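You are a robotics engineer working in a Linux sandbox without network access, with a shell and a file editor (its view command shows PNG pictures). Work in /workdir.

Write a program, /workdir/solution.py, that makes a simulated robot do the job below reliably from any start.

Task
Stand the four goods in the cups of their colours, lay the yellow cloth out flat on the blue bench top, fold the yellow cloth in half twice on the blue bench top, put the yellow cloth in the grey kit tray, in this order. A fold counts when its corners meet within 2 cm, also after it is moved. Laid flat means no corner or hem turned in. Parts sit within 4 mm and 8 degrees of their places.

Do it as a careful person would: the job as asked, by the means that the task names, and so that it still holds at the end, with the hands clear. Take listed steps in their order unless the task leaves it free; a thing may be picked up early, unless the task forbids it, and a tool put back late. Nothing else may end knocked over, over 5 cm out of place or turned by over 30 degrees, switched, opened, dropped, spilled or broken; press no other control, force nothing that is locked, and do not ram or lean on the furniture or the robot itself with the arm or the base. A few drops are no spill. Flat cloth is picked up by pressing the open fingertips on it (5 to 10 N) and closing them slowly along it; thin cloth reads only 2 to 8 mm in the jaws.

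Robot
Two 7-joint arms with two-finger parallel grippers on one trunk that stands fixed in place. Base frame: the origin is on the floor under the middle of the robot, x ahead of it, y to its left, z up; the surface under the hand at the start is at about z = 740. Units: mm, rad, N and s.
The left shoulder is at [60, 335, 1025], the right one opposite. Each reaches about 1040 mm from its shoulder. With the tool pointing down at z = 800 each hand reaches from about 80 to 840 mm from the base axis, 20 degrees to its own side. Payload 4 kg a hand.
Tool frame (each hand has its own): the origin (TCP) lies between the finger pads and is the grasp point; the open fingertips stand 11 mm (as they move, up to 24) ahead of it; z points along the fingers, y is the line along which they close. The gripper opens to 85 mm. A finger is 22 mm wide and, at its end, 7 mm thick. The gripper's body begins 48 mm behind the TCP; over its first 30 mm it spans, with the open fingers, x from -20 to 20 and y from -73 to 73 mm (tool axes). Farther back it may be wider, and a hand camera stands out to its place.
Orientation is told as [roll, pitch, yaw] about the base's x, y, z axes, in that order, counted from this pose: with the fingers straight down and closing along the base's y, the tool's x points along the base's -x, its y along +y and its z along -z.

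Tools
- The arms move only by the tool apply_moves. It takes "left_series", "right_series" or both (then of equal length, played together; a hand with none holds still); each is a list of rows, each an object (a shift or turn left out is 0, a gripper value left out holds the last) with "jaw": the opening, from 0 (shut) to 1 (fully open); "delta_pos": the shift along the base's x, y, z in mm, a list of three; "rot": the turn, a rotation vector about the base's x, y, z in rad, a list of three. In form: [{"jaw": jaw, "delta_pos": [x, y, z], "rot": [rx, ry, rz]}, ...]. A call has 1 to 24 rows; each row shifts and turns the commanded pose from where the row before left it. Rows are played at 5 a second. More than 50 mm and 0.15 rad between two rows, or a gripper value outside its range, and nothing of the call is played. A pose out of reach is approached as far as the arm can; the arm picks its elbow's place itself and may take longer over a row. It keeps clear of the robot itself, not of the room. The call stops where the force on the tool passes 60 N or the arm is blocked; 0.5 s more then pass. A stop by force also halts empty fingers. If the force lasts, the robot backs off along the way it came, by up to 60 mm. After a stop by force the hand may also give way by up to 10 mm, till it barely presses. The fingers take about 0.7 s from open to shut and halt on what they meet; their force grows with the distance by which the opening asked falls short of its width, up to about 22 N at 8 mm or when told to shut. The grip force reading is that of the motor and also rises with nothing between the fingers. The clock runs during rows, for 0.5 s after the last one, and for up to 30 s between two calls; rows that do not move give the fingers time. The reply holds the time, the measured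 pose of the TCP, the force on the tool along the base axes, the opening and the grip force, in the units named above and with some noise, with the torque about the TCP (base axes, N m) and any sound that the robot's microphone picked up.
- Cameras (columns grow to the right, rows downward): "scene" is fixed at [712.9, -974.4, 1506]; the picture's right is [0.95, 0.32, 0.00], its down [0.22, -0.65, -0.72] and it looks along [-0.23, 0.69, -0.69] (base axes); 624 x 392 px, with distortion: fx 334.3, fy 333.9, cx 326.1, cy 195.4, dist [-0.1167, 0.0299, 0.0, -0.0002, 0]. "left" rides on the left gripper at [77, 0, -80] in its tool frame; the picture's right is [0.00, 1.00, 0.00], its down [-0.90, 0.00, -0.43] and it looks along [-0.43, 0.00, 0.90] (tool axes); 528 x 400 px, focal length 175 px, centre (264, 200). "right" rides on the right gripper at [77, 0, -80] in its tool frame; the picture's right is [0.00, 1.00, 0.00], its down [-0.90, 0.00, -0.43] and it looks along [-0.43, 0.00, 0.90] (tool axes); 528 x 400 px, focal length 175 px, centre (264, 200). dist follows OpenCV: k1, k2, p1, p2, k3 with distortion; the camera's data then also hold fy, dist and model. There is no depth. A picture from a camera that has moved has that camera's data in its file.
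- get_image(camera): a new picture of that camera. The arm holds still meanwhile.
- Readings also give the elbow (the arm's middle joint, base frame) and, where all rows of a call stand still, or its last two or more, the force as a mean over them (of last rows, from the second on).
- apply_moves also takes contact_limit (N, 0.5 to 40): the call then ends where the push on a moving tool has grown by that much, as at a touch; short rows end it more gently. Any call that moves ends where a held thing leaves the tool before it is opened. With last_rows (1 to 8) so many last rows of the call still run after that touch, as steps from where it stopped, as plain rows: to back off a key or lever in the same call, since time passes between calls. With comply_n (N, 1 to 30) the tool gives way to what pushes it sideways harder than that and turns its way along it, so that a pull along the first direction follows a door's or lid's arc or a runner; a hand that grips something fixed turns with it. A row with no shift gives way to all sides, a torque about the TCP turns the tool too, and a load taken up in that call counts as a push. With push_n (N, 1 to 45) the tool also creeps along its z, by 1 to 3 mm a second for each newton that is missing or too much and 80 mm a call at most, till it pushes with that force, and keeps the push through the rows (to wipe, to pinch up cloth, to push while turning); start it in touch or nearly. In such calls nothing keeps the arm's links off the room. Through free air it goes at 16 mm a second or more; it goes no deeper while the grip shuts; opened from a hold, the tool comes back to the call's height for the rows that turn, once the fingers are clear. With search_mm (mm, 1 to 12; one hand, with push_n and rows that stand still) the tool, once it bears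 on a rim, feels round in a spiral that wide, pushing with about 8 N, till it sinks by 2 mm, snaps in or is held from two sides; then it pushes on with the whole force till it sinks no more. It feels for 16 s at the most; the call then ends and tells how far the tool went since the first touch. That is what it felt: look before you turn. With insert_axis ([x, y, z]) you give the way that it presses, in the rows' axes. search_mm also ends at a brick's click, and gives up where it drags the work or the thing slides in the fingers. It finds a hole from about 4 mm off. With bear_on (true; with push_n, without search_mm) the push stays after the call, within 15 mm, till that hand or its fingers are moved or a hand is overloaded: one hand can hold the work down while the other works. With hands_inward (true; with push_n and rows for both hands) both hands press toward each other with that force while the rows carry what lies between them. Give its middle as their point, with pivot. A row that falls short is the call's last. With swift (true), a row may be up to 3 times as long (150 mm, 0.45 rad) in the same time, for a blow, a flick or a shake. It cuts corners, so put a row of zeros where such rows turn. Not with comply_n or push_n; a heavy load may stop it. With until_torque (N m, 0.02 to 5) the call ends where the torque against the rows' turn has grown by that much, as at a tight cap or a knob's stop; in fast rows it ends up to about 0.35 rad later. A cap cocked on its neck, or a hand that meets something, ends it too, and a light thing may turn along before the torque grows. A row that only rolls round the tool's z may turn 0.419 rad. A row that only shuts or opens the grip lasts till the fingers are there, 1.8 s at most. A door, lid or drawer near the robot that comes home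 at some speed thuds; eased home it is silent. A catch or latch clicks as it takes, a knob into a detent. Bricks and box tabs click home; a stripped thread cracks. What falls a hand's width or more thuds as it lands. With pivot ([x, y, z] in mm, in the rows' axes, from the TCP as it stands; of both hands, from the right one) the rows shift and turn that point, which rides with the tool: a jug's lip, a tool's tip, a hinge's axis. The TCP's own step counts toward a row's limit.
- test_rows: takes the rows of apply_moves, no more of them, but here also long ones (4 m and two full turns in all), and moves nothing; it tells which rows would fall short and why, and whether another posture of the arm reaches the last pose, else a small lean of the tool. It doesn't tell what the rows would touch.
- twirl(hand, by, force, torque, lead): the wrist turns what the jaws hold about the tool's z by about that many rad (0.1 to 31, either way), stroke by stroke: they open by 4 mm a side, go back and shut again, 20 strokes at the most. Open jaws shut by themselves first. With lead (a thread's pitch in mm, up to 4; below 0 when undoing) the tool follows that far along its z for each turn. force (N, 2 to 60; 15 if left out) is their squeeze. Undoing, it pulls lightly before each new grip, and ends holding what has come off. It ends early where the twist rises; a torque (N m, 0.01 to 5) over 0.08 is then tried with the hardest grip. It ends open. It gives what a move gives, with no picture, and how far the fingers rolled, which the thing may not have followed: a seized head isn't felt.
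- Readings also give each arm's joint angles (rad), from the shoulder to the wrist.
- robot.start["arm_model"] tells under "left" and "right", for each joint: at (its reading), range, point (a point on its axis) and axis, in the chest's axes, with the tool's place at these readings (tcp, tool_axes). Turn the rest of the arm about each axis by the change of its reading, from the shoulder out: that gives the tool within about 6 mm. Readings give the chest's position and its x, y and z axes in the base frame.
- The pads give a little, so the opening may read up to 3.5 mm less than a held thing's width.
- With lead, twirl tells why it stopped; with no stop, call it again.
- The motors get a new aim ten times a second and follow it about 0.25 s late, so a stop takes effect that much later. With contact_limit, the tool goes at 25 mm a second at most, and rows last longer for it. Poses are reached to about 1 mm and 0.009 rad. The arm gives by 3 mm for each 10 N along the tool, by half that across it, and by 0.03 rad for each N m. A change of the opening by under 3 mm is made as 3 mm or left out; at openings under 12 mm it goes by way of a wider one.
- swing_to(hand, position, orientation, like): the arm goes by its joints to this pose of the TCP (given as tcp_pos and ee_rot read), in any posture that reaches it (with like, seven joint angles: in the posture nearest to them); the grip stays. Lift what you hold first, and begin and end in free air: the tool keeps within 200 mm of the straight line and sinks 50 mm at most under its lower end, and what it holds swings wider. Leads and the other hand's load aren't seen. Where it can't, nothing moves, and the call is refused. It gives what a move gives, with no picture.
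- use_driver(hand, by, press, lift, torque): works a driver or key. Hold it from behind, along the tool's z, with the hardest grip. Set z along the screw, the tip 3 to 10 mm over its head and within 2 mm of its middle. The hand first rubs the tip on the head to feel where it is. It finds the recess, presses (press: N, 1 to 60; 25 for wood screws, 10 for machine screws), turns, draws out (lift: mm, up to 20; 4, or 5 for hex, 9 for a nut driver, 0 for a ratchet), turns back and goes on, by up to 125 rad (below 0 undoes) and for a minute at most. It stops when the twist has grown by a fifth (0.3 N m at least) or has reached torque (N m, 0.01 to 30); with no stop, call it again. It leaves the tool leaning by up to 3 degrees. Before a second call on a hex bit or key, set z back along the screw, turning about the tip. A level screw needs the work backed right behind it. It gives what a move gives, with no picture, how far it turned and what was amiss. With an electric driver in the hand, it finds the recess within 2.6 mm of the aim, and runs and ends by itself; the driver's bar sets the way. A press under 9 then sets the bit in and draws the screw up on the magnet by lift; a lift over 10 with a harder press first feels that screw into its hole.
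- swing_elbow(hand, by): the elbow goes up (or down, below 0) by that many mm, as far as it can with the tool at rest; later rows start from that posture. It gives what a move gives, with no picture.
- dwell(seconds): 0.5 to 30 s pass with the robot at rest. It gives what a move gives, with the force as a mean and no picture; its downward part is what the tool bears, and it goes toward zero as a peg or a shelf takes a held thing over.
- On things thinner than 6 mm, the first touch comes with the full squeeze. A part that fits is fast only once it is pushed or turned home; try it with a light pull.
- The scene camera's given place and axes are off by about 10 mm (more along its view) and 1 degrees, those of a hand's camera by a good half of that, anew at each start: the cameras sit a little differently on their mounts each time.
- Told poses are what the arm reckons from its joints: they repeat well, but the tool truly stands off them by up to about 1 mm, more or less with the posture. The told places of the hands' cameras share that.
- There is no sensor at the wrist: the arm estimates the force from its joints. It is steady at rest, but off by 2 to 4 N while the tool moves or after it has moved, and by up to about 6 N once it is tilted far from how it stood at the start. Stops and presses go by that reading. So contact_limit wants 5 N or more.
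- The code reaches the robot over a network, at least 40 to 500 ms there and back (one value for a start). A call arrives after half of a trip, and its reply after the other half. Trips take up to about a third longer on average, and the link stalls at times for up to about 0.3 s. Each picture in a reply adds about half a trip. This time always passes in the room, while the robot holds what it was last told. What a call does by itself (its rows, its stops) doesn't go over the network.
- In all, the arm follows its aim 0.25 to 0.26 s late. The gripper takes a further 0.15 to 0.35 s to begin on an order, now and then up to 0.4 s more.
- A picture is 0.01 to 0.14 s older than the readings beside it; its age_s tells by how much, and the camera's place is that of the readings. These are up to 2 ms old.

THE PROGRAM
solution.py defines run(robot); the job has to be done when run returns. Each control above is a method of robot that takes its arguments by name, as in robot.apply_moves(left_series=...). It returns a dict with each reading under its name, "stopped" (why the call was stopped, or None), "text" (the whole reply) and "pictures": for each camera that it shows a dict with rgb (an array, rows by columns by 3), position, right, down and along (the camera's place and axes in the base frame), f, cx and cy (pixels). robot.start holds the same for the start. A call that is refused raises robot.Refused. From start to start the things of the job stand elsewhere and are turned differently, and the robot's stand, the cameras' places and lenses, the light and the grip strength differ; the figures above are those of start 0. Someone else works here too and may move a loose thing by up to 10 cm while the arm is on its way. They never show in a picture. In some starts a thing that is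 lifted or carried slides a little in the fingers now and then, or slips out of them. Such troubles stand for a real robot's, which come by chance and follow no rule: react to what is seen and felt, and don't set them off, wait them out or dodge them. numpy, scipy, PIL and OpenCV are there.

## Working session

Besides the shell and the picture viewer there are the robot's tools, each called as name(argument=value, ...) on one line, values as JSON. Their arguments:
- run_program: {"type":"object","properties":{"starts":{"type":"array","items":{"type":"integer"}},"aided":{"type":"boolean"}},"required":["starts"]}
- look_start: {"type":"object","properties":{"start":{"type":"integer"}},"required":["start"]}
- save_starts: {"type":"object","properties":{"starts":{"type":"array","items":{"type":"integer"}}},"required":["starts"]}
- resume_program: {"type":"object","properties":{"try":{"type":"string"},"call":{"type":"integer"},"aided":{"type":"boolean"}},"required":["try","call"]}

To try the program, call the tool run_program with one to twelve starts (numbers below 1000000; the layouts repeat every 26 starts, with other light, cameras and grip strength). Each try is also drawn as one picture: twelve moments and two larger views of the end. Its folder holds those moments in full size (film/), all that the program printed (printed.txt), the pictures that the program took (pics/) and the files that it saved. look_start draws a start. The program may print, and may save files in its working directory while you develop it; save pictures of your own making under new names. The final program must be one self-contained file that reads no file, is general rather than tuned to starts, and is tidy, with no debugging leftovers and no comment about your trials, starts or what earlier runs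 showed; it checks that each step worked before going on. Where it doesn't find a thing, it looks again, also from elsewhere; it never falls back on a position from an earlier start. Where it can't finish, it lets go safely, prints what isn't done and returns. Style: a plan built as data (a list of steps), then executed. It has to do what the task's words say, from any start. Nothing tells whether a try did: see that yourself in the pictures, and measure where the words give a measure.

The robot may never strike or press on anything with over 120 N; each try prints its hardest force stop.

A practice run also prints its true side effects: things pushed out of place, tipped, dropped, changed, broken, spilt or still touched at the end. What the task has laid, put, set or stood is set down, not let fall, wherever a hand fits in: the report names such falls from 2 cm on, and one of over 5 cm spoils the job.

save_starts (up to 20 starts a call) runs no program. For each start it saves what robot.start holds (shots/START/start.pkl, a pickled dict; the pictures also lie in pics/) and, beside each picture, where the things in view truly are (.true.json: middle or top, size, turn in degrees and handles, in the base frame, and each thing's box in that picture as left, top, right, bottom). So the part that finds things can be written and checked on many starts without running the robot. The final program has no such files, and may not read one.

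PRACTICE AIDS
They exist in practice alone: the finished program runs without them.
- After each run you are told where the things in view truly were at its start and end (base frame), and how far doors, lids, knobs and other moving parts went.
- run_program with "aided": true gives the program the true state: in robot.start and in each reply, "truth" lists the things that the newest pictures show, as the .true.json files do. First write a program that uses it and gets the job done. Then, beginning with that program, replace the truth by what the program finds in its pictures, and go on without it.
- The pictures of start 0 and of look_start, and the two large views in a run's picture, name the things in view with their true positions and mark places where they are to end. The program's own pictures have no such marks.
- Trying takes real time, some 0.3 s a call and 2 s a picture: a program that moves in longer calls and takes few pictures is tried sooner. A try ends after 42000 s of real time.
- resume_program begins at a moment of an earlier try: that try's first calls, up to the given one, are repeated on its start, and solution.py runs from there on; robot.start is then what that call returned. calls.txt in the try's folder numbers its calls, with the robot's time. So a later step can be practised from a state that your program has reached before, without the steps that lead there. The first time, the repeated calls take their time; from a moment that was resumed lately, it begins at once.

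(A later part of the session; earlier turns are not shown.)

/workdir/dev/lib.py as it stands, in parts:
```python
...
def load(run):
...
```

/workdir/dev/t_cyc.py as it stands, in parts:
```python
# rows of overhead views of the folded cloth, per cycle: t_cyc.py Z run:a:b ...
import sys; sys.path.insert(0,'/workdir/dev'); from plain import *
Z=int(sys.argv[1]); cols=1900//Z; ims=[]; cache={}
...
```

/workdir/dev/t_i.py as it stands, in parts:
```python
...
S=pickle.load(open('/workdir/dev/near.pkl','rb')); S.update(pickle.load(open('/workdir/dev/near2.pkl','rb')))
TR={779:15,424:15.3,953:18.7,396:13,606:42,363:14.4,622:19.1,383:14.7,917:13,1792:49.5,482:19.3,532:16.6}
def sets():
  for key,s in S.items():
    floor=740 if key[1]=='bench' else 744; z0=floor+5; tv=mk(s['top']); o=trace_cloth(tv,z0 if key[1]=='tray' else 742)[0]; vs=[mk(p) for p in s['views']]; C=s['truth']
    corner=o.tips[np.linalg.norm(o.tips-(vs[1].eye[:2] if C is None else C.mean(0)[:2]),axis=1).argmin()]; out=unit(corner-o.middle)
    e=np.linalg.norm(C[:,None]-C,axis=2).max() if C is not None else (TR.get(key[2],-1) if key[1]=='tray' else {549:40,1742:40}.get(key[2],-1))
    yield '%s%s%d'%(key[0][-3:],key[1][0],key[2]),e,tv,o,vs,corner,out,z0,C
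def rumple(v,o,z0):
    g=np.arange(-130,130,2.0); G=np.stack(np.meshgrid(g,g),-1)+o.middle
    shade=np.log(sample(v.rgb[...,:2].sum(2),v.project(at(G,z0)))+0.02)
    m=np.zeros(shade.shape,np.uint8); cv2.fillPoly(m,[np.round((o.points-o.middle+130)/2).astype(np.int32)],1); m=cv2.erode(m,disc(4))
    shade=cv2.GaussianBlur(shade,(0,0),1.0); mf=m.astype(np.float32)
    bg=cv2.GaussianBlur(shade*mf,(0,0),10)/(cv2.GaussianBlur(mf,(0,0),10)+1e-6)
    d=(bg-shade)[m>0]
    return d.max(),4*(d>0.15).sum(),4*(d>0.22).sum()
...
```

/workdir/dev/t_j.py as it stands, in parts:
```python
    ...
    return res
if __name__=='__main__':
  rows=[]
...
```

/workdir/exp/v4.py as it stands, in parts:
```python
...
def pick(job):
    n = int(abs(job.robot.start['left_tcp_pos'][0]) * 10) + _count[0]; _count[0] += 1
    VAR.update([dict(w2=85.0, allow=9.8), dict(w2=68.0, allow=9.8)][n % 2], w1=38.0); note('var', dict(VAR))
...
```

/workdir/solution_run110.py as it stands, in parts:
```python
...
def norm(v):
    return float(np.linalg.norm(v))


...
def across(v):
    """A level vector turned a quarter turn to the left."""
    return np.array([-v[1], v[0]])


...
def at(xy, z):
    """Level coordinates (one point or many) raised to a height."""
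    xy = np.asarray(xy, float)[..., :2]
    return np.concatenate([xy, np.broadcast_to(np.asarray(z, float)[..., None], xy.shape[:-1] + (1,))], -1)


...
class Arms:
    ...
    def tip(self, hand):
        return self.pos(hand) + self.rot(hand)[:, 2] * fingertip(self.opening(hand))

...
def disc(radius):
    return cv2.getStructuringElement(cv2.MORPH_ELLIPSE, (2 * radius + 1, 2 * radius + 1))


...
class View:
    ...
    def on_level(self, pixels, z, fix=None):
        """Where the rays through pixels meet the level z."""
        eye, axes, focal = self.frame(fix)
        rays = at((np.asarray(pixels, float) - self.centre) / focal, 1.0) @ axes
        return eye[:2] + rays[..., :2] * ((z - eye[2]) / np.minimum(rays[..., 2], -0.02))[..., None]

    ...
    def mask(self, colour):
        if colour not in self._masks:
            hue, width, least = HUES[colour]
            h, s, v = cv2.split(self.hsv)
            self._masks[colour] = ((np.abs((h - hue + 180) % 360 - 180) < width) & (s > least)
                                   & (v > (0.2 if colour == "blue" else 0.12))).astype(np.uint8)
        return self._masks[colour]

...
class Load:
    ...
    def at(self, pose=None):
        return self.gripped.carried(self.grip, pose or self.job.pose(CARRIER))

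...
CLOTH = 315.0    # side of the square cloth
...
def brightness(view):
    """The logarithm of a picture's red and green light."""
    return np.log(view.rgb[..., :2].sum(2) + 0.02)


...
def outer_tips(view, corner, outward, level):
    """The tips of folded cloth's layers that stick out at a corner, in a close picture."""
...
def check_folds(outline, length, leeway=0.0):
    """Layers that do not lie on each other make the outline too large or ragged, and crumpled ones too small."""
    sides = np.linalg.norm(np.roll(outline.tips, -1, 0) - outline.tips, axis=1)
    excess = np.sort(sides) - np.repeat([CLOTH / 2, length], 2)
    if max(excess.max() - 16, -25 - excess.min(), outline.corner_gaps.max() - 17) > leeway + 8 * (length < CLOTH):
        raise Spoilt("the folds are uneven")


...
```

```bash
cd /workdir; sed -i 's/532:16.6}/532:16.6,355:8,2020:24,349:17.5,508:16,703:8,1095:25,506:13,1424:17,505:14}/' dev/t_i.py; time python3 dev/t_i.py; python3 dev/t_h.py '110.* tray'
```

```text
194b364   e -1 g  6  dark 0.05    0    0  rag  2 gap  3 ex  -2   2 sp 0.246
181b269   e 10 g  0  dark 0.05    0    0  rag  7 gap 11 ex   2   7 sp 0.259
177b283   e 13 g  0  dark 0.05    0    0  rag  6 gap  9 ex  -0   8 sp 0.257
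189b328   e 12 g  6  dark 0.06    0    0  rag  6 gap 10 ex   2   8 sp 0.260
173b284   e 11 g  8  dark 0.06    0    0  rag  7 gap 11 ex   2   9 sp 0.259
172b270   e  8 g  6  dark 0.06    0    0  rag  3 gap  5 ex   2   6 sp 0.256
146b431   e 12 g  4  dark 0.06    0    0  rag  6 gap  9 ex   1   7 sp 0.257
210b1039  e -1 g  2  dark 0.07    0    0  rag  4 gap  6 ex   2   6 sp 0.259
188b299   e 10 g  6  dark 0.07    0    0  rag  4 gap  7 ex   0   6 sp 0.257
212b409   e -1 g 18  dark 0.07    0    0  rag  5 gap  7 ex   1   6 sp 0.255
144b289   e 14 g  9  dark 0.07    0    0  rag  6 gap  8 ex   1   9 sp 0.258
187b243   e 11 g  3  dark 0.08    0    0  rag  6 gap  8 ex   3   7 sp 0.260
136b392   e  9 g  7  dark 0.08    0    0  rag  3 gap  4 ex   0   7 sp 0.253
170b468   e 15 g 14  dark 0.08    0    0  rag  6 gap  8 ex   1   6 sp 0.255
182b476   e  9 g  6  dark 0.08    0    0  rag  8 gap 11 ex   3  10 sp 0.262
153b282   e 12 g 11  dark 0.08    0    0  rag  7 gap  9 ex   3   8 sp 0.257
192b390   e 15 g  6  dark 0.08    0    0  rag  9 gap 12 ex   2   7 sp 0.257
186b261   e 11 g  3  dark 0.09    0    0  rag  5 gap  8 ex  -5   8 sp 0.256
175b479   e 17 g 10  dark 0.09    0    0  rag  5 gap  8 ex   4   7 sp 0.260
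200b326   e -1 g  5  dark 0.09    0    0  rag  8 gap 11 ex  -4   7 sp 0.250
150b451   e  7 g  5  dark 0.09    0    0  rag  4 gap  6 ex  -1   7 sp 0.254
201b862   e -1 g 13  dark 0.10    0    0  rag  4 gap  6 ex  -8   5 sp 0.239
180b429   e 21 g  6  dark 0.10    0    0  rag 10 gap 14 ex   3  13 sp 0.263
202b1124  e -1 g  5  dark 0.10    0    0  rag  3 gap  4 ex  -0   5 sp 0.252
209b327   e -1 g  6  dark 0.10    0    0  rag  7 gap 11 ex   7  13 sp 0.276
190b364   e 18 g 11  dark 0.10    0    0  rag  4 gap  5 ex   3   6 sp 0.259
187b527   e 12 g  7  dark 0.10    0    0  rag  9 gap 13 ex  -1   8 sp 0.258
207b291   e -1 g 11  dark 0.10    0    0  rag  3 gap  4 ex  -6   0 sp 0.237
197b306   e -1 g 18  dark 0.11    0    0  rag  3 gap  4 ex  -1   7 sp 0.250
135b469   e 14 g 12  dark 0.11    0    0  rag  3 gap  5 ex  -0   4 sp 0.253
196b333   e -1 g 15  dark 0.11    0    0  rag  2 gap  4 ex  -3   3 sp 0.244
185b306   e 11 g  6  dark 0.11    0    0  rag  5 gap  6 ex  -0   6 sp 0.255
176b303   e 17 g 10  dark 0.11    0    0  rag 13 gap 17 ex  -1  17 sp 0.268
209b651   e -1 g  7  dark 0.11    0    0  rag  6 gap  8 ex  -1  14 sp 0.263
185b533   e 15 g  9  dark 0.11    0    0  rag 11 gap 16 ex   1   7 sp 0.258
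178b353   e 14 g  7  dark 0.11    0    0  rag  3 gap  3 ex   0   6 sp 0.250
199b570   e -1 g 12  dark 0.11    0    0  rag  5 gap  7 ex  -0   6 sp 0.253
218b1481  e -1 g  8  dark 0.12    0    0  rag  4 gap  4 ex   1   3 sp 0.250
201b535   e -1 g  5  dark 0.12    0    0  rag 11 gap 14 ex  -2   7 sp 0.251
205b300   e -1 g  7  dark 0.12    0    0  rag  4 gap  5 ex  -4   5 sp 0.245
213b450   e -1 g  5  dark 0.13    0    0  rag  8 gap 12 ex   0  10 sp 0.260
174b301   e 15 g 12  dark 0.13    0    0  rag  8 gap 12 ex  -6  10 sp 0.255
211b458   e -1 g  5  dark 0.13    0    0  rag  5 gap  8 ex  -8   4 sp 0.240
186b490   e 12 g  6  dark 0.13    0    0  rag  4 gap  6 ex   1   7 sp 0.254
212b1372  e -1 g 10  dark 0.13    0    0  rag  4 gap  5 ex   0   5 sp 0.252
195b490   e -1 g 20  dark 0.13    0    0  rag  3 gap  5 ex  -2   8 sp 0.254
218b1330  e -1 g 15  dark 0.14    0    0  rag  8 gap 11 ex  -5   7 sp 0.241
199b346   e -1 g 13  dark 0.14    0    0  rag  5 gap  7 ex   3   6 sp 0.259
208b313   e -1 g 19  dark 0.14    0    0  rag  4 gap  7 ex   0   6 sp 0.258
137b309   e 10 g  7  dark 0.14    0    0  rag  3 gap  4 ex  -0   5 sp 0.254
210b430   e -1 g  8  dark 0.15    0    0  rag  5 gap  3 ex   3   7 sp 0.258
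188b588   e 11 g  6  dark 0.15    0    0  rag  3 gap  4 ex   2   6 sp 0.257
206b1056  e -1 g 12  dark 0.15    8    0  rag  3 gap  6 ex  -4   5 sp 0.246
183b473   e 21 g  8  dark 0.15    4    0  rag 17 gap 19 ex   4  13 sp 0.269
208b457   e -1 g 13  dark 0.16   20    0  rag  4 gap  6 ex   1   6 sp 0.256
193b729   e -1 g 17  dark 0.17   72    0  rag  6 gap 10 ex   4  18 sp 0.272
184b305   e 20 g 13  dark 0.17   24    0  rag 11 gap 13 ex  -0  15 sp 0.262
212b863   e -1 g  4  dark 0.18    8    0  rag  8 gap 11 ex   2   6 sp 0.261
218b956   e -1 g 20  dark 0.18   28    0  rag  5 gap  5 ex  -3   6 sp 0.246
204b482   e -1 g  8  dark 0.18   68    0  rag  2 gap  3 ex  -2   4 sp 0.251
206b1968  e -1 g 14  dark 0.19  128    0  rag  9 gap 10 ex  -0   7 sp 0.246
218b1790  e -1 g 16  dark 0.19  100    0  rag 11 gap 14 ex  -4  10 sp 0.253
202b402   e -1 g 12  dark 0.20  264    0  rag  4 gap  5 ex  -5   5 sp 0.247
195b898   e -1 g  3  dark 0.20  452    0  rag  4 gap  6 ex  -2   8 sp 0.249
193b438   e -1 g 15  dark 0.21   80    0  rag  6 gap  9 ex   5  14 sp 0.273
182b275   e 16 g 15  dark 0.21  152    0  rag  7 gap  9 ex  -1  10 sp 0.257
210b872   e -1 g 22  dark 0.21   60    0  rag  5 gap  7 ex   3   9 sp 0.259
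198b302   e -1 g  0  dark 0.21  316    0  rag  4 gap  5 ex  -0   9 sp 0.259
184b526   e 25 g 18  dark 0.23  400   24  rag  4 gap  6 ex  -5  10 sp 0.252
189b583   e 19 g 10  dark 0.23  124    8  rag  5 gap  7 ex   1   6 sp 0.253
139b373   e 23 g 19  dark 0.23  164   16  rag  5 gap  8 ex   3   7 sp 0.257
206b1412  e -1 g 17  dark 0.24  168   16  rag  7 gap 10 ex  -6   6 sp 0.250
206b815   e -1 g 21  dark 0.25  512   68  rag  4 gap  4 ex  -1   4 sp 0.249
209b517   e -1 g  7  dark 0.26  112   32  rag  8 gap 12 ex   7  13 sp 0.275
191b446   e 24 g 21  dark 0.26  232   76  rag  6 gap  9 ex  -0   8 sp 0.256
197b549   e 40 g  1  dark 0.28  252   52  rag 10 gap 13 ex   2   5 sp 0.254
179b338   e 15 g 15  dark 0.28  708  220  rag  8 gap  4 ex  -4   7 sp 0.241
206b595   e -1 g  1  dark 0.28   60   28  rag 16 gap 18 ex   1  15 sp 0.263
218b749   e -1 g 18  dark 0.30  268   52  rag  7 gap  9 ex -11   5 sp 0.239
206b1755  e -1 g  6  dark 0.31  768  228  rag 12 gap 16 ex  -9   9 sp 0.245
203b431   e -1 g  8  dark 0.32  412  176  rag  8 gap 10 ex   3   7 sp 0.259
218b1186  e -1 g  2  dark 0.39  892  452  rag  8 gap  7 ex  -5   4 sp 0.238
210b701   e -1 g  0  dark 0.44  148   92  rag  4 gap  6 ex  -2  13 sp 0.267
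202b1742  e 40 g  7  dark 0.45 1284  728  rag  7 gap  5 ex -29   5 sp 0.218
218b522   e -1 g 19  dark 0.48  912  648  rag  5 gap  8 ex -17   4 sp 0.224
212b572   e -1 g 12  dark 0.57 1036  448  rag  7 gap 10 ex -15  16 sp 0.255
205t355   e  8 g  7  dark 0.06    0    0  rag  4 gap  5 ex   0   4 sp 0.256
144t332   e 25 g 23  dark 0.07    0    0  rag  5 gap  4 ex  -0  10 sp 0.255
180t465   e 24 g 19  dark 0.07    0    0  rag 13 gap 18 ex  -8  21 sp 0.257
174t344   e 12 g 10  dark 0.08    0    0  rag  7 gap  5 ex -13  11 sp 0.251
181t305   e 17 g 10  dark 0.08    0    0  rag  8 gap  5 ex -14  15 sp 0.249
177t321   e 13 g  9  dark 0.08    0    0  rag  4 gap  3 ex  -3   8 sp 0.252
150t489   e  8 g  8  dark 0.08    0    0  rag  3 gap  6 ex  -3   5 sp 0.248
153t319   e 16 g 15  dark 0.09    0    0  rag  3 gap  5 ex  -1   6 sp 0.250
179t376   e 22 g 17  dark 0.10    0    0  rag  8 gap 11 ex  -1  10 sp 0.256
137t350   e 21 g 22  dark 0.10    0    0  rag  8 gap 11 ex   0   8 sp 0.253
172t305   e 24 g 23  dark 0.10    0    0  rag 10 gap 12 ex  -3  10 sp 0.252
173t327   e 16 g 15  dark 0.11    0    0  rag  6 gap  8 ex  -0   7 sp 0.249
135t509   e 19 g 18  dark 0.12    0    0  rag  8 gap 11 ex  -2  17 sp 0.255
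199t400   e -1 g 19  dark 0.12    0    0  rag 11 gap 13 ex   5  15 sp 0.273
185t362   e 16 g 15  dark 0.13    0    0  rag  7 gap  9 ex  -0   7 sp 0.257
175t527   e 31 g 21  dark 0.13    0    0  rag 11 gap 15 ex  -6  26 sp 0.259
192t451   e 14 g 14  dark 0.13    0    0  rag  5 gap  7 ex   1  11 sp 0.266
218t1534  e -1 g 27  dark 0.14    0    0  rag  5 gap  5 ex  -8   3 sp 0.230
208t508   e 16 g 14  dark 0.14    0    0  rag  3 gap  5 ex  -7   1 sp 0.234
170t509   e 37 g 38  dark 0.14    0    0  rag  8 gap 11 ex  -2  12 sp 0.255
136t428   e 14 g 15  dark 0.15    0    0  rag  7 gap  7 ex   1  11 sp 0.258
139t408   e 25 g 21  dark 0.16   56    0  rag  5 gap  3 ex   3   9 sp 0.257
210t487   e -1 g 18  dark 0.16   12    0  rag  3 gap  5 ex   1   6 sp 0.257
189t384   e 16 g 17  dark 0.16   16    0  rag  9 gap 13 ex   0   9 sp 0.256
198t363   e 14 g 15  dark 0.20   44    0  rag  7 gap  9 ex  -2   9 sp 0.252
188t356   e 16 g 15  dark 0.20  100    0  rag  6 gap  8 ex   2  12 sp 0.264
202t1792  e 50 g 18  dark 0.23  160   20  rag 10 gap 10 ex -11  14 sp 0.261
200t383   e 15 g 13  dark 0.23   48    4  rag  6 gap  8 ex -11   1 sp 0.228
197t606   e 42 g 13  dark 0.23  108   28  rag 10 gap 14 ex -13   9 sp 0.248
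210t1095  e 25 g 17  dark 0.24   52   16  rag  3 gap  4 ex   1   7 sp 0.260
176t345   e 45 g 13  dark 0.24  156   20  rag 17 gap 19 ex  -9  30 sp 0.274
206t2020  e 24 g 13  dark 0.25  108   32  rag 10 gap 14 ex   5  14 sp 0.270
202t1180  e -1 g 32  dark 0.26  156    4  rag  6 gap  9 ex  -4  10 sp 0.254
186t322   e 17 g 16  dark 0.27  128   64  rag  6 gap  8 ex   3  10 sp 0.262
199t622   e 19 g 16  dark 0.27  200  100  rag  5 gap  6 ex   2   8 sp 0.261
190t422   e 17 g 17  dark 0.29   40    4  rag  4 gap  4 ex  -0   7 sp 0.257
213t505   e 14 g 15  dark 0.30  188   80  rag  6 gap  9 ex   2   9 sp 0.263
207t349   e 18 g 15  dark 0.30  276   84  rag  5 gap  7 ex -11   8 sp 0.244
187t301   e 21 g 19  dark 0.31  200   48  rag 14 gap 18 ex   5  18 sp 0.266
203t482   e 19 g 17  dark 0.32  248  112  rag  9 gap 11 ex   2   8 sp 0.261
196t396   e 13 g 10  dark 0.32  180   68  rag  4 gap  6 ex  -1  14 sp 0.269
212t915   e -1 g 21  dark 0.32  116   36  rag  7 gap 10 ex   1  10 sp 0.260
204t532   e 17 g 12  dark 0.33  124   68  rag  5 gap  7 ex  -6   5 sp 0.245
186t551   e 18 g 15  dark 0.33  288   64  rag  8 gap 10 ex   1  12 sp 0.267
194t424   e 15 g 15  dark 0.35  400  160  rag  4 gap  6 ex  -7   2 sp 0.240
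202t469   e -1 g 18  dark 0.35   56   32  rag  3 gap  6 ex  -3   4 sp 0.249
193t779   e 15 g 14  dark 0.36  376  252  rag  7 gap  9 ex  -3  17 sp 0.265
201t588   e -1 g 24  dark 0.37  316  116  rag 14 gap 17 ex   3  19 sp 0.283
182t334   e 23 g 21  dark 0.37  304  196  rag  9 gap 11 ex   3  20 sp 0.274
201t917   e 13 g 14  dark 0.38  388  188  rag  4 gap  6 ex  -2  13 sp 0.275
182t536   e 13 g 13  dark 0.39  220  112  rag  8 gap 10 ex   0   8 sp 0.259
212t1424  e 17 g 15  dark 0.40  104   56  rag  6 gap  8 ex  -0   9 sp 0.261
195t953   e 19 g 14  dark 0.42  116   56  rag  7 gap  9 ex  -5  -1 sp 0.234
211t506   e 13 g 14  dark 0.42   96   56  rag  2 gap  4 ex  -7   3 sp 0.235
209t703   e  8 g  8  dark 0.52  112   96  rag  6 gap  8 ex  -4   9 sp 0.249
178t418   e 13 g 14  dark 0.53  280  208  rag  3 gap  4 ex   1   5 sp 0.253
real	0m15.452s
user	0m14.631s
sys	0m1.594s
```

View /workdir/view/a.png

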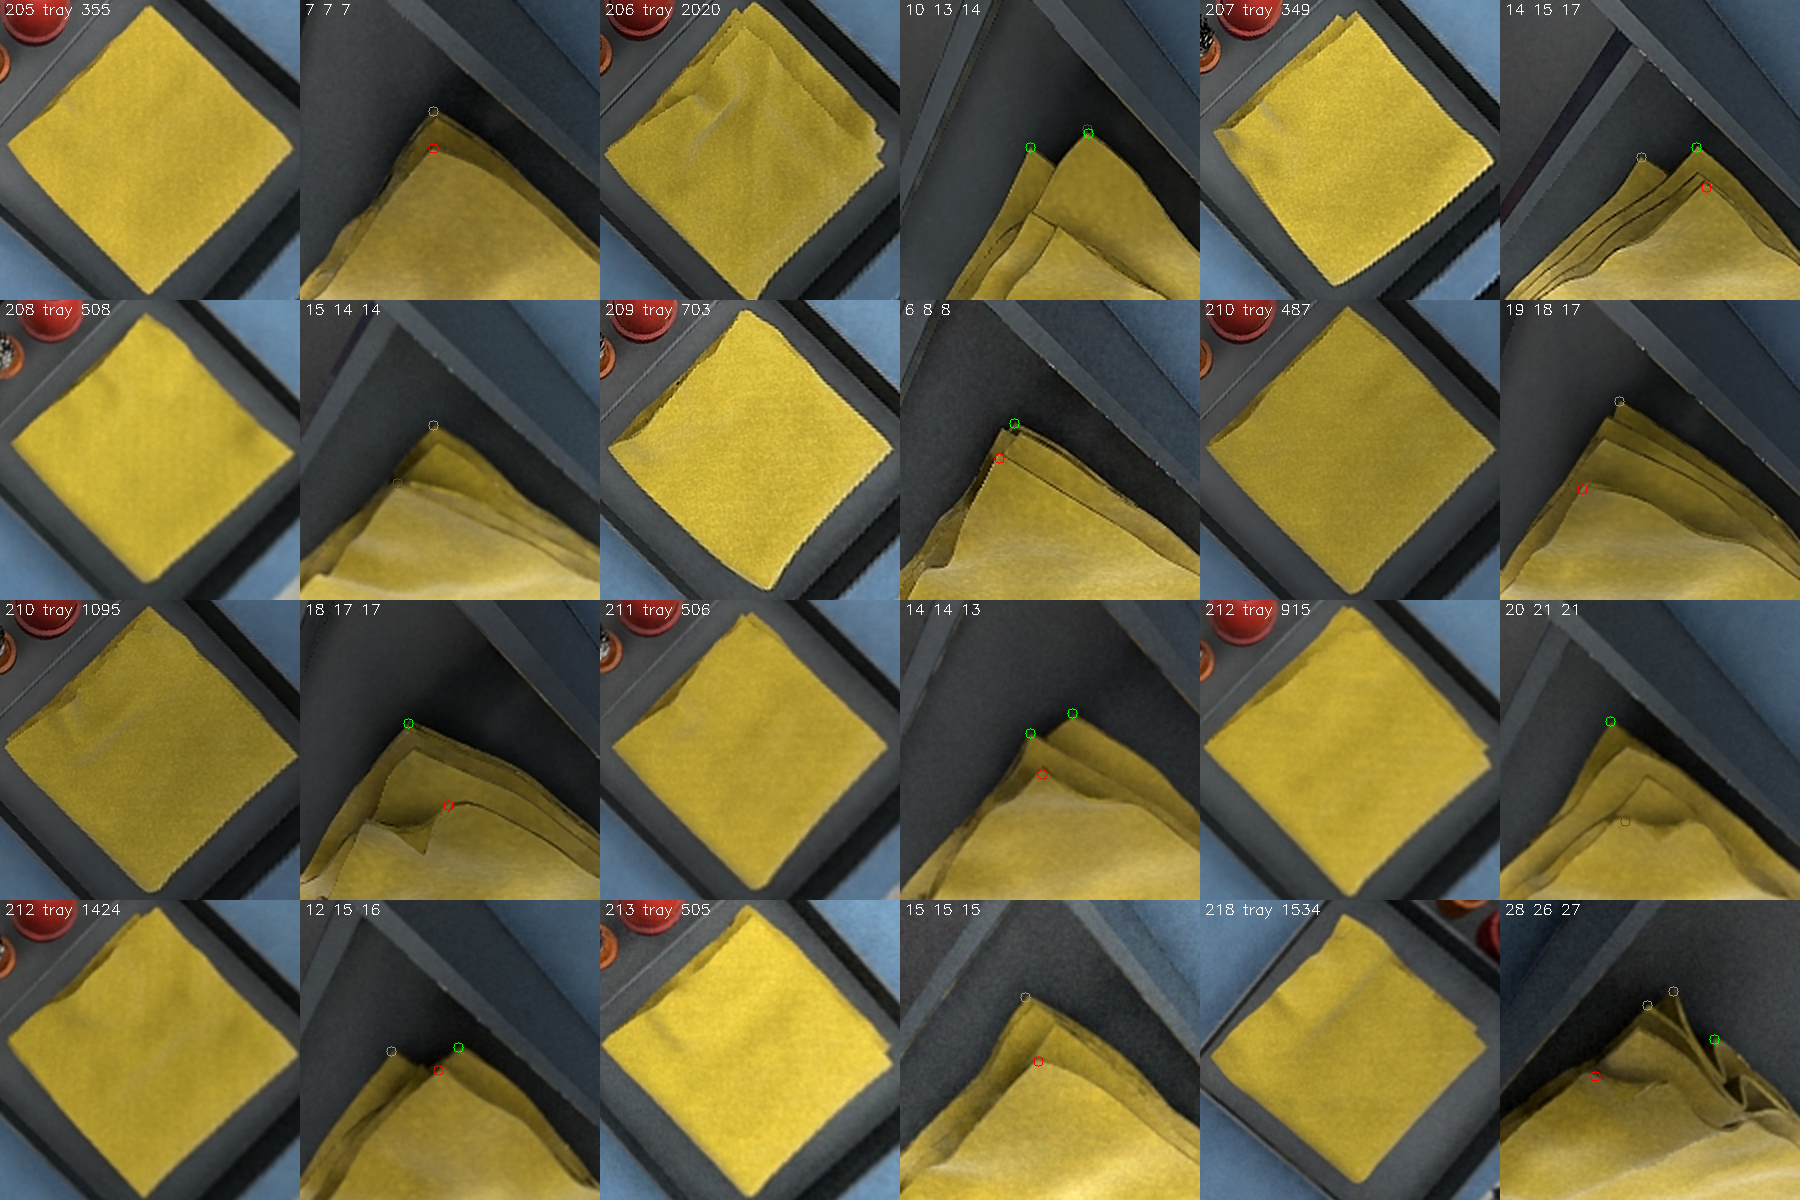

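```bash
cd /workdir; cat > dev/t_m.py <<'E'
import sys; sys.path.insert(0,'/workdir/dev'); from t_i import *
R=[]
for n,e,tv,o,vs,corner,out,z0,C in sets():
    per=[]
    for view in vs:
        shade = cv2.GaussianBlur(brightness(view), (0, 0), 0.9)
        slopes = [(1250 * cv2.Sobel(shade, cv2.CV_32F, *order)).astype(np.int16) for order in ((1, 0), (0, 1))]
        smooth = cv2.erode(view.mask("yellow") & (cv2.Canny(*slopes, 240, 400, L2gradient=True) == 0), disc(4))
        places = view.on_level(np.indices(view.size).T, z0)
        loc=((places-corner)@np.array([out,across(out)]).T).astype(np.float32)
        keep=np.linalg.norm(loc,axis=2)<80; ys,xs=np.nonzero(keep); sl=np.s_[ys.min():ys.max()+1,xs.min():xs.max()+1]
        per.append((smooth[sl].copy(),loc[sl].astype(np.float16),view.eye,outer_tips(view,corner,out,z0)))
    try: check_folds(o,CLOTH/2); sz=False
    except Spoilt: sz=True
    R.append((n,e,corner,out,z0,per,sz,rumple(tv,o,z0)))
pickle.dump(R,open('/tmp/R.pkl','wb'))
E
cat > dev/t_n.py <<'E'
import sys; sys.path.insert(0,'/workdir/dev'); from plain import *
R=pickle.load(open('/tmp/R.pkl','rb'))
def patch_of(smooth,loc,rad,band,pick):
    loc=loc.astype(np.float32); s=smooth.copy(); s[(np.linalg.norm(loc,axis=2)>rad)|(np.abs(loc[...,1])>band)]=0
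    sel=(s>0)&((np.abs(loc[...,1])<pick[0])&(loc[...,0]<-pick[1]))
    if not sel.any(): return None
    labels=cv2.connectedComponents(s)[1]
    return loc[labels==np.bincount(labels[sel]).argmax()]
def gap(tip,corner,out,z0,eye,tips):
    rays=at([corner+tip[0]*out+tip[1]*across(out)]+tips,z0)-eye
    rays*=norm(rays.mean(0))/np.linalg.norm(rays,axis=1,keepdims=True)
    return float(np.linalg.norm(rays[:,None]-rays,axis=2).max())
def meas(r,*a):
    n,e,corner,out,z0,per,sz,ru=r; G=[];W=[]
    for smooth,loc,eye,tips in per:
        p=patch_of(smooth,loc,*a)
        if p is None: G.append(99);W.append(0); continue
        t=p[p[:,0].argmax()]; G.append(gap(t+[3,0],corner,out,z0,eye,tips)); W.append(np.ptp(p[p[:,0]>t[0]-7,1]))
    return np.median(G),np.median(W)
if __name__=='__main__':
  V=[(60,99,(99,-99)),(60,99,(12,35)),(60,28,(12,35)),(70,22,(12,45))]
  L=[]
  for r in R:
    m=[meas(r,*v) for v in V]; g=[x[0] for x in m]
    if np.ptp(g)>2.5 or (r[1]>=20 and g[0]<=17.5) or (m[2][1]>24 and g[2]<18): L.append((r[0][3],r[1],'%-9s e%3.0f g %s w %s %s'%(r[0],r[1],' '.join('%3.0f'%x for x in g),' '.join('%3.0f'%x[1] for x in m),'size'*r[6])))
  for l in sorted(L): print(l[2])
E
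time python3 dev/t_m.py; time python3 dev/t_n.py
```

```text
210b701   e -1 g   0   0   0   0 w  54  54  45  41 
212b409   e -1 g  18  18  18  18 w  27  27  27  23 
218b1186  e -1 g   2   2   2   7 w   9   9   9  13 
218b522   e -1 g  19  26  26  28 w  32  32  11  14 
170b468   e 15 g  15  15  15  15 w  33  33  33  33 
184b305   e 20 g  13  13  13  13 w  12  12  12  12 
183b473   e 21 g   8   8   8   8 w  14  14  14  14 
180b429   e 21 g   6   6   6   6 w  25  25  25  25 
191b446   e 24 g  21  21  21  15 w  29  29  29  18 
197b549   e 40 g   1  23  23  23 w  12  39  39  39 
202b1742  e 40 g   7  29  29  29 w  28  10  10  26 
179t376   e 22 g  17  17  17  17 w  10  10  10  10 
206t2020  e 24 g  13  22  22  22 w  14  10  10  10 
210t1095  e 25 g  17  17  17  17 w  38  38  32  19 
170t509   e 37 g  38  38  38  23 w  33  33  30  25 
197t606   e 42 g  13  13  13  13 w  13  13  13  13 
176t345   e 45 g  13  13  13  13 w  13  13  13  13 size
202t1792  e 50 g  18  20  20  32 w  15   5   5   5 
real	0m12.382s
user	0m12.271s
sys	0m0.830s

real	0m4.615s
user	0m4.287s
sys	0m0.737s
```

```bash
cd /workdir; cp -r src src_ctx30a; cat dev/plain.py; cat dev/t_cyc.py; cat dev/nearset2.py; sed -n 1060,1112p runs/110_start206/calls.txt | tr '\n' ';' | sed 's/  */ /g'; ls runs/110_start206
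```

```text
# views of an unaided run, from its pics (no calibration)
import json
from lib import *
def plain(run):
    fs=sorted(glob.glob(f'/workdir/runs/{run}/pics/*.png'),key=lambda f:int(os.path.basename(f).split('_')[0])); cams={}; V=[]
    for f in fs:
        i,h=os.path.basename(f)[:-4].split('_')
        if h not in HANDS or not os.path.exists(f[:-3]+'json'): continue
        p=json.load(open(f[:-3]+'json')); p['rgb']=cv2.imread(f)[...,::-1].copy(); p['position']=np.array(p['position'])
        if h not in cams: cams[h]=Camera(p,p['position'])
        if len(V)<12: cams[h].balance(p)
        v=View(h,cams[h],p,p['position']); v.i=int(i); v.p=p; V.append(v)
    return V
def mk(p):
    c=Camera.__new__(Camera); vars(c).update(p[1]); return View(p[0],c,p[2],p[3])
# rows of overhead views of the folded cloth, per cycle: t_cyc.py Z run:a:b ...
import sys; sys.path.insert(0,'/workdir/dev'); from plain import *
Z=int(sys.argv[1]); cols=1900//Z; ims=[]; cache={}
for arg in sys.argv[2:]:
    run,a,b=arg.split(':'); run=run.replace('_','_start'); V=cache.setdefault(run,cache.get(run) or plain(run)); row=[]
    for v in V:
        if int(a)<=v.i<=int(b) and v.eye[2]>980:
            o,whole=trace_cloth(v)
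            if o is None or not 0.15<o.spread<0.6: continue
            h=190 if o.spread>0.37 else 140; g=np.linspace(h,-h,Z); G=np.stack(np.meshgrid(g,g,indexing='ij'),-1)+o.middle
            im=cv2.remap(bgr(v),v.project(at(G,742)).astype('float32'),None,cv2.INTER_CUBIC).astype(float); m=np.median(im[Z//2-20:Z//2+20,Z//2-20:Z//2+20,1:]); im=np.clip((im/m)**2*190,0,255).astype(np.uint8)
            cv2.putText(im,'%s #%d %.2f'%(run[-3:],v.i,o.spread),(3,12),0,0.42,(255,255,255),1); row.append(im)
    row=row[-cols:]; ims+=row+[np.zeros((Z,Z,3),np.uint8)]*(cols-len(row))
tile(ims,cols)
import sys; sys.path.insert(0,'/workdir/dev'); from plain import *
f='/workdir/dev/near2.pkl'; S=pickle.load(open(f,'rb')) if os.path.exists(f) else {}
pack=lambda v:(v.hand,vars(v.camera),v.p,v.tcp)
for n in sys.argv[1:]:
  for d in sorted(glob.glob('/workdir/runs/%s_*'%n)):
    V=plain(os.path.basename(d)); k=1
    while k<len(V)-2:
        if all(v.told_axes[2,2]>-0.75 and v.eye[2]<900 and v.hand==V[k].hand for v in V[k:k+3]) and V[k+2].i-V[k].i<=5 and V[k].i>200 and V[k].mask("yellow").sum()>3000:
            S[(os.path.basename(d),'tray' if V[k-1].hand=='right' and V[k].eye[1]<-150 else 'bench',V[k].i)]=dict(top=pack(V[k-1]),views=[pack(v) for v in V[k:k+3]],truth=None); k+=3
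        else: k+=1
pickle.dump(S,open(f,'wb')); print(len(S),[(k[0][-3:],k[1][0]) for k in S])
1060 2442.1 s apply_moves;1061 2443.5 s swing_elbow;1062 2446.2 s apply_moves;1063 2447.7 s apply_moves;1064 2449.2 s apply_moves;1065 2457.7 s swing_to;1066 2459.3 s apply_moves;1067 2466.2 s swing_to;1068 2470.2 s apply_moves;1069 2470.5 s get_image;1070 2474.5 s apply_moves;1071 2476.5 s apply_moves;1072 2485.1 s apply_moves;1073 2490.0 s apply_moves;1074 2493.6 s apply_moves;1075 2497.0 s apply_moves;1076 2499.4 s apply_moves;1077 2500.9 s apply_moves;1078 2504.7 s apply_moves;1079 2505.1 s get_image;1080 2509.9 s apply_moves;1081 2512.1 s apply_moves;1082 2524.8 s apply_moves;1083 2529.6 s apply_moves;1084 2534.7 s apply_moves;1085 2536.5 s apply_moves;1086 2537.6 s swing_elbow;1087 2539.7 s apply_moves;1088 2541.2 s apply_moves;1089 2545.7 s apply_moves;1090 2546.0 s get_image;1091 2550.0 s apply_moves;1092 2551.0 s apply_moves;1093 2553.3 s swing_elbow;1094 2555.1 s apply_moves;1095 2557.9 s apply_moves;1096 2562.2 s apply_moves;1097 2567.2 s apply_moves;1098 2568.9 s apply_moves;1099 2570.3 s apply_moves;1100 2573.5 s apply_moves;1101 2573.8 s get_image;1102 2580.2 s apply_moves;1103 2582.1 s apply_moves;1104 2583.6 s swing_elbow;1105 2585.4 s apply_moves;1106 2600.8 s apply_moves;1107 2604.6 s apply_moves;1108 2605.9 s swing_elbow;1109 2607.3 s apply_moves;1110 2608.8 s swing_elbow;1111 2610.8 s apply_moves;1112 2615.4 s apply_moves;calls.txt
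film
film.png
pics
printed.txt
solution.py
```

```bash
cd /workdir; cat src/72_cloth_hands.py
```

```text
# ---------------------------------------------------------------- handling the cloth

# The fingers close across the yaw, from the opening, while the hand shifts by the level vector draw.
# The hand leans away from the other one by the splay.
Grip = namedtuple("Grip", "xy yaw opening draw splay", defaults=(np.zeros(2), 0.0))
# A place on the hands' way: the middle between them, their height, the heading from the right hand to the left one,
# and how many mm a row they go there.
Stop = namedtuple("Stop", "middle height heading step", defaults=(25,))


class Lay(namedtuple("Lay", "stops direction over_edge")):
    """The way on which hanging cloth is laid down, the direction in which it is pulled at the end,
    and whether it is drawn over the bench's edge."""

    @property
    def end(self):
        return self.stops[-1].middle

    @property
    def heading(self):
        return self.stops[-1].heading


STAND_FRONT = 160.0    # the robot's own stand reaches this far ahead
PUSH = 7.0             # newtons with which the fingertips press on the cloth

PARKED = {"left": Pose(np.array([470.0, 360.0, 950.0]), tool(np.pi), JAW_MAX),
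          "right": Pose(np.array([460.0, -450.0, 950.0]), tool(-2.6), JAW_MAX)}
RETREATS = {"left": [(0, 0, 0), (-170, 10, 50), (130, 10, 200)], "right": [(0, 0, 0), (-100, -260, 30)]}


def reaching(hand, tip, yaw, jaw=0.0, splay=np.zeros(2), level=False, closest=279.0):
    """The pose with the fingertips at tip, leant from or toward the shoulder as far as the arm requires;
    if level, only in the way that keeps both fingertips at one height."""
    outward = unit((tip - SHOULDER[hand])[:2]) if posture(hand, tip, FINGERS_DOWN).span > 450 else along(np.pi)
    if level:
        outward = along(yaw) * np.copysign(1.0, along(yaw) @ outward)
    poses = []
    for lean in np.arange(0.0, 0.6 if level else 1.2, 0.04):
        rot = tool(yaw, 0.0, splay + lean * outward)
        pose = Pose(tip - rot[:, 2] * fingertip(jaw), rot, jaw)
        arm = posture(hand, pose.pos, rot)
        slack = min(714 - arm.span, arm.span - closest, 200 * (1.88 - arm.bend), 200 * (arm.bend - 0.33))
        if slack > 0:
            return pose
        poses.append((slack - 20 * lean, pose))
    return max(poses, key=lambda option: option[0])[1]


def slant(pose):
    return float(np.arccos(np.clip(-pose.rot[2, 2], -1, 1)))


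def overhead(xy, distance):
    """A pose from which the left hand's camera sees what lies round xy, clear of its own fingers."""
    outward = xy - SHOULDER["left"][:2]
    xy = xy + max(380 - norm(outward), 0) * unit(outward)
    for lean in np.arange(0.0, 0.7, 0.05):
        rot = tool(np.pi, 0.0, lean * unit(outward))
        pose = Pose(at(xy, BENCH_Z) - rot @ (CAMERA_PLACE + [-0.1 * distance, 0, distance]), rot, JAW_MAX)
        if ease("left", pose.pos, rot) > 0:
            break
    return pose


def look_at_cloth(job, label="seen"):
    """Find the whole outline of the cloth, first where it is expected and then along the bench."""
    job.unwind()
    bench, xy, outline = job.bench, job.cloth_place, None
    places = [np.array([(bench.near + bench.far) / 2 - 60, bench.left - y]) for y in (300, 550, 750)]
    for distance in (420, 460, 500, 500, 500, 500):
        xy = np.clip(xy, [300, -200], [720, bench.left - 200])
        job.shift(with_parked({"left": overhead(xy, distance)}))
        outline, whole = trace_cloth(job.look("left"))
        if whole or not outline and not places:
            break
        xy = outline.middle if outline else places.pop(0)
    if not outline:
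        raise Trouble("the cloth was not found")
    job.cloth, job.cloth_place = outline, outline.middle
    debug_tell(job, label, job.cloth)


def cloth_room(job, points):
    """How far points lie inside the part of the bench where the hands can work on the cloth."""
    cups = np.array([job.tray.cup(colour) for colour in CUPS])
    to_cups = np.linalg.norm(points[..., None, :] - cups, axis=-1).min(-1)
    to_edges = (job.bench.margins(points) - [20, 60, 12, 130]).min(-1)
    return np.min([to_edges, job.tray.distance(points) - 40, to_cups - 95], 0)


def clearance(job, poses):
    """How far the hands in these poses stay from the tray, the goods and the walls, less a margin."""
    points = job.obstacles()
    return min(min(hand_gap(pose, points[np.linalg.norm(points - pose.pos, axis=1) < 220]), job.wall_gap(pose) - 10) - 8
               for pose in poses)


def plan_landings(job, angles, span, width, length, travels, signs=(1, -1), wish=None):
    """Lays with these headings that have room on the bench, those that are easiest to reach first. They pull the
    cloth along while lowering it, at first so gently that the bench draws its lower edge back. The function wish
    adds costs for the places where they might end."""
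    bench = job.bench
    ends = np.stack(np.meshgrid(np.arange(max(bench.near, 255), bench.far, 10.0),
                                np.arange(-200, 420, 10.0)), -1).reshape(-1, 2)
    border = np.array([(a, b) for a in np.linspace(0, 1, 6) for b in np.linspace(-0.5, 0.5, 5)
                       if a in (0, 1) or abs(b) == 0.5])
    options = []
    for angle, sign, travel in itertools.product(angles, signs, travels):
        line, direction = along(angle), sign * across(along(angle))
        # The cloth's lower edge first touches the bench some way after the start.
        swept = ends[:, None] + (15 - border[:, :1] * (0.9 * travel + 15)) * direction + border[:, 1:] * width * line
        cost = 4 * np.maximum(-cloth_room(job, swept).min(1), 0)
        cost += 0.6 * (max(travels) - travel) + 100 * abs(angle - angles[0])
        for hand, (back, most) in itertools.product(HANDS, ((0, 690), (0.8 * travel, 760), (travel, 820))):
            tips = ends - back * direction + SIDE[hand] * span / 2 * line
            distance = np.linalg.norm(tips - SHOULDER[hand][:2], axis=1)
            cost += (0.5 * np.maximum(distance - most, 0) + 0.03 * distance) * (1 if span else 0.3)
            cost += 0.5 * np.maximum(400 - distance, 0) + 2 * np.maximum(260 - tips[:, 0], 0)
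            cost += 4 * np.maximum(138 - bench.margins(tips)[:, 1], 0)
        if wish:
            cost += wish(ends, direction)
        knee = 0.7 * length
        bend = min(1.15 * knee, 0.62 * travel)
        way = [(travel, length + 15, 40), (bend, knee, 25), ((bend + 25) / 2, knee / 2 + 14, 25),
               (25, 25, 25), (0, 11, 15)]
        stops = [Stop(ends[cost.argmin()] - back * direction, height, angle, step) for back, height, step in way]
        options.append((cost.min(), Lay(stops, direction, False)))
    return [lay for _, lay in sorted(options, key=lambda option: option[0])]


def plan_drags(job, width, length, margins):
    """Lays that lower the cloth in front of the bench and draw it up over the edge, which keeps it taut all the way,
    until it lies a margin inside."""
    near, lays = job.bench.near, []
    drop = near - min(50.0, (near - STAND_FRONT) / 2)
    swept = np.array([(x, y) for x in np.linspace(near + 20, near + length + 30, 10) for y in (-width / 2, width / 2)])
    lanes = [y for y in np.arange(0.0, 400, 10) if cloth_room(job, swept + [0, y]).min() > -10]
    for y, margin in itertools.product(lanes[:7:6], margins):
        end = near + length + margin
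        way = [(drop, length + 15, 40), (drop, length - 50, 25), (near - 5, 30, 30), (end - 15, 16, 20), (end, 11, 20)]
        lays.append(Lay([Stop(np.array([x, y]), height, np.pi / 2, step) for x, height, step in way], along(0.0), True))
    return lays


class Hold:
    """Grips for one hand or both, and the poses in which the hands carry the cloth by them."""

    def __init__(self, grips):
        self.grips, self.slack = grips, 0.0
        tips = {hand: grip.xy + grip.draw for hand, grip in grips.items()}
        line = tips["left"] - tips["right"] if len(grips) == 2 else np.zeros(2)
        self.middle, self.span = np.mean(list(tips.values()), 0), norm(line)
        self.heading = np.pi / 2 + wrap(heading(line) - np.pi / 2)

    def poses(self, stop, wider=0.0):
        reach = (self.span + self.slack + wider) / 2 * along(stop.heading)
        return {hand: reaching(hand, at(stop.middle + SIDE[hand] * reach, BENCH_Z + stop.height),
                               grip.yaw + stop.heading - self.heading, 0.0,
                               -SIDE[hand] * grip.splay * along(stop.heading), level=stop.height < 28)
                for hand, grip in self.grips.items()}

    def leg(self, stop, wider=0.0):
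        return {**self.poses(stop, wider), "step": stop.step}

    def open_poses(self, height):
        return {hand: reaching(hand, at(grip.xy, BENCH_Z + height), grip.yaw, grip.opening,
                               -SIDE[hand] * grip.splay * along(self.heading), level=True)
                for hand, grip in self.grips.items()}

    def comfort(self, job, lay):
        """How well the arms can take these grips and make the lay with them; below 0 they cannot."""
        first, taken = lay.stops[0], self.open_poses(5)
        aloft = [self.poses(Stop((self.middle + first.middle) / 2, 150, (self.heading + first.heading) / 2)),
                 self.poses(first._replace(height=200))]
        low = [self.poses(stop) for stop in lay.stops if stop.height <= 30]
        comforts = [ease(hand, pose.pos, pose.rot) for poses in [taken] + low for hand, pose in poses.items()]
        comforts += [3 * clearance(job, poses.values()) for poses in (taken, aloft[1], low[0], low[-1])]
        elbows = [posture("left", *poses["left"][:2]).elbow for poses in [taken] + low]
        comforts += [3 * (job.bench.left - 85 - elbow[1]) for elbow in elbows]
        comforts += [roll_room(hand, [poses[hand] for poses in [taken] + aloft + low]) for hand in self.grips]
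        if len(self.grips) == 2:
            others = [hovering(taken), self.poses(Stop(self.middle, 60, self.heading))]
            comforts += [2 * arm_gap(poses) for poses in [taken, low[0], low[-1]] + aloft + others]
        return min(comforts) + 0.02 * np.minimum(comforts, 150).mean()


def best_hold(job, grips, lays_for):
    """Share two grips out to the hands, or give one to the left, and turn each hand the way that suits it best.
    Returns the hold, the first of its lays that the arms can make, and their comfort."""
    options = []
    for order in itertools.permutations(grips):
        hold = Hold(dict(zip(HANDS, order)))
        if abs(hold.heading - np.pi / 2) > 1.9:
            continue
        flipped = [Hold({hand: grip._replace(yaw=grip.yaw + flip) for hand, grip, flip in zip(HANDS, order, flips)})
                  for flips in itertools.product((0, np.pi), repeat=len(grips))]
        for lay in lays_for(hold)[:8]:
            options.append(max(((each, lay, each.comfort(job, lay)) for each in flipped), key=lambda option: option[2]))
            if options[-1][2] > 0:
                break
    return max(options, key=lambda option: (option[2] > 0 and option[1].over_edge, option[2]))


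def holding(job):
    return [hand for hand in HANDS if 0.7 < job.arms.opening(hand) < 18]


def hovering(poses):
    """The poses raised over the goods, with the hands a little farther apart."""
    aside = 30 * (len(poses) - 1)
    return {hand: pose._replace(pos=pose.pos + [0, aside * SIDE[hand], 145]) for hand, pose in poses.items()}


def park(job):
    job.shift(PARKED)


def with_parked(poses, *later):
    """These poses, and for a hand that has none a place out of the other's way, also at its later poses."""
    def gap(parked):
        return min(70.0, *(arm_gap({**parked, **each}) for low in (poses, *later) for each in (low, hovering(low))))

    places = [{hand: PARKED[hand]._replace(pos=PARKED[hand].pos + retreat)}
              for hand in HANDS if hand not in poses for retreat in RETREATS[hand]]
    return {**max(places, key=gap, default={}), **poses}


def lower_hands(job, poses):
    low = {hand: pose._replace(pos=pose.pos + 11 * np.sin(slant(pose)) * UP) for hand, pose in poses.items()}
    job.go({hand: pose._replace(pos=pose.pos + 40 * UP) for hand, pose in poses.items()}, {**low, "step": 15})


def approach(job, poses, *later):
    """Bring the hands from above to just over these poses, and park a hand that has none."""
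    job.shift({**with_parked(poses, *later), **hovering(poses)})
    lower_hands(job, poses)


def pinch(job, hold, push=PUSH):
    approach(job, hold.open_poses(5 + (TRAY_FLOOR_Z - BENCH_Z) * (job.tray.distance(hold.middle) < 0)))
    return gather(job, hold.grips, push)


def push_reading(job, hands, push):
    """What the hands, which touch nothing now, will read when they press with at least this force."""
    return push + float(np.clip(max(job.arms.force(hand)[2] for hand in hands), 0, 3))


def gather(job, grips, push):
    """Press the open fingertips on the cloth and close them along it. Returns whether all grips took;
    if not, the hands let go."""
    arms, push = job.arms, push_reading(job, grips, push)
    rows = int(np.ceil(max(grip.opening for grip in grips.values()) / 13))
    legs = [{hand: Pose(arms.pos(hand) + share * at(grip.draw, 0.0), None, (1 - share) * grip.opening)
             for hand, grip in grips.items()} for share in np.minimum(np.arange(rows + 3) / rows, 1)]
    if arms.move(*legs, push_n=push):
        arms.move({**{hand: Pose(jaw=0.0) for hand in grips}, "rows": 4}, push_n=push)
    debug("pinched", [arms.opening(hand) for hand in grips], [round(arms.tip(hand)[2]) for hand in grips])
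    if set(holding(job)) >= set(grips):
        return True
    open_hands(job, {hand: -at(grip.draw, 0.0)[:2] for hand, grip in grips.items()}, 50.0)
    return False


def hang_and_lay(job, hold, lay):
    """Lift the cloth until it hangs free, and lay it down."""
    first = lay.stops[0]
    legs = [hold.leg(Stop(hold.middle, 27, hold.heading), -hold.slack)]
    for share in np.linspace(0, 1, 5)[1:]:
        stop = Stop(hold.middle + share ** 2 * (first.middle - hold.middle),
                    50 + (first.height - 50) * min(1.5 * share, 1),
                    hold.heading + share * (first.heading - hold.heading), first.step)
        legs.append(hold.leg(stop, (share - 1) * hold.slack))
    job.overhang = lay.over_edge
    for part in (legs + [{"rows": 4}], map(hold.leg, lay.stops[1:])):
        job.go(*part)
        if set(holding(job)) != set(hold.grips):
            raise Trouble("the cloth slipped out of the fingers")
    job.overhang = False


def open_hands(job, shifts, opening):
    """Open the fingers while the hands shift by their level vectors, and lift them off."""
    here = {hand: job.arms.pos(hand) for hand in shifts}
    legs = [{hand: Pose(here[hand] + share * at(shift, 0.0), None, share * opening) for hand, shift in shifts.items()}
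            for share in (1 / 3, 2 / 3, 1, 1)]
    job.go(*legs)
    job.draw_back({**{hand: Pose(here[hand] + at(1.3 * shift, 70.0)) for hand, shift in shifts.items()}, "step": 24})


def free_hands(job):
    """Set down whatever cloth the hands still hold, where the bench is clear, and open them."""
    hands = holding(job)
    empty = [hand for hand in HANDS if hand not in hands]
    if empty:
        job.arms.move({hand: Pose(jaw=45.0) for hand in empty}, {}, {hand: job.rise(hand)[hand] for hand in empty})
    if hands:
        job.arms.move({"left": Pose(), **{hand: PARKED[hand] for hand in empty}})
        hold = Hold({hand: Grip(job.arms.tip(hand)[:2], yaw_of(job.arms.rot(hand)), 0.0, splay=0.15) for hand in hands})
        height = max(job.arms.tip(hands[0])[2] - BENCH_Z, 250.0 * job.overhang)
        if height > 70:
            lay = plan_landings(job, [np.pi / 2], 200, 300, height, [300], [1])[0]
            stops = [Stop(hold.middle, height, 0.0)] + lay.stops
            job.arms.move(*(hold.leg(stop._replace(heading=hold.heading)) for stop in stops))
        with contextlib.suppress(Trouble):
            open_hands(job, {hand: np.zeros(2) for hand in hands}, 45.0)
    job.overhang = False
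    job.unwind()
```

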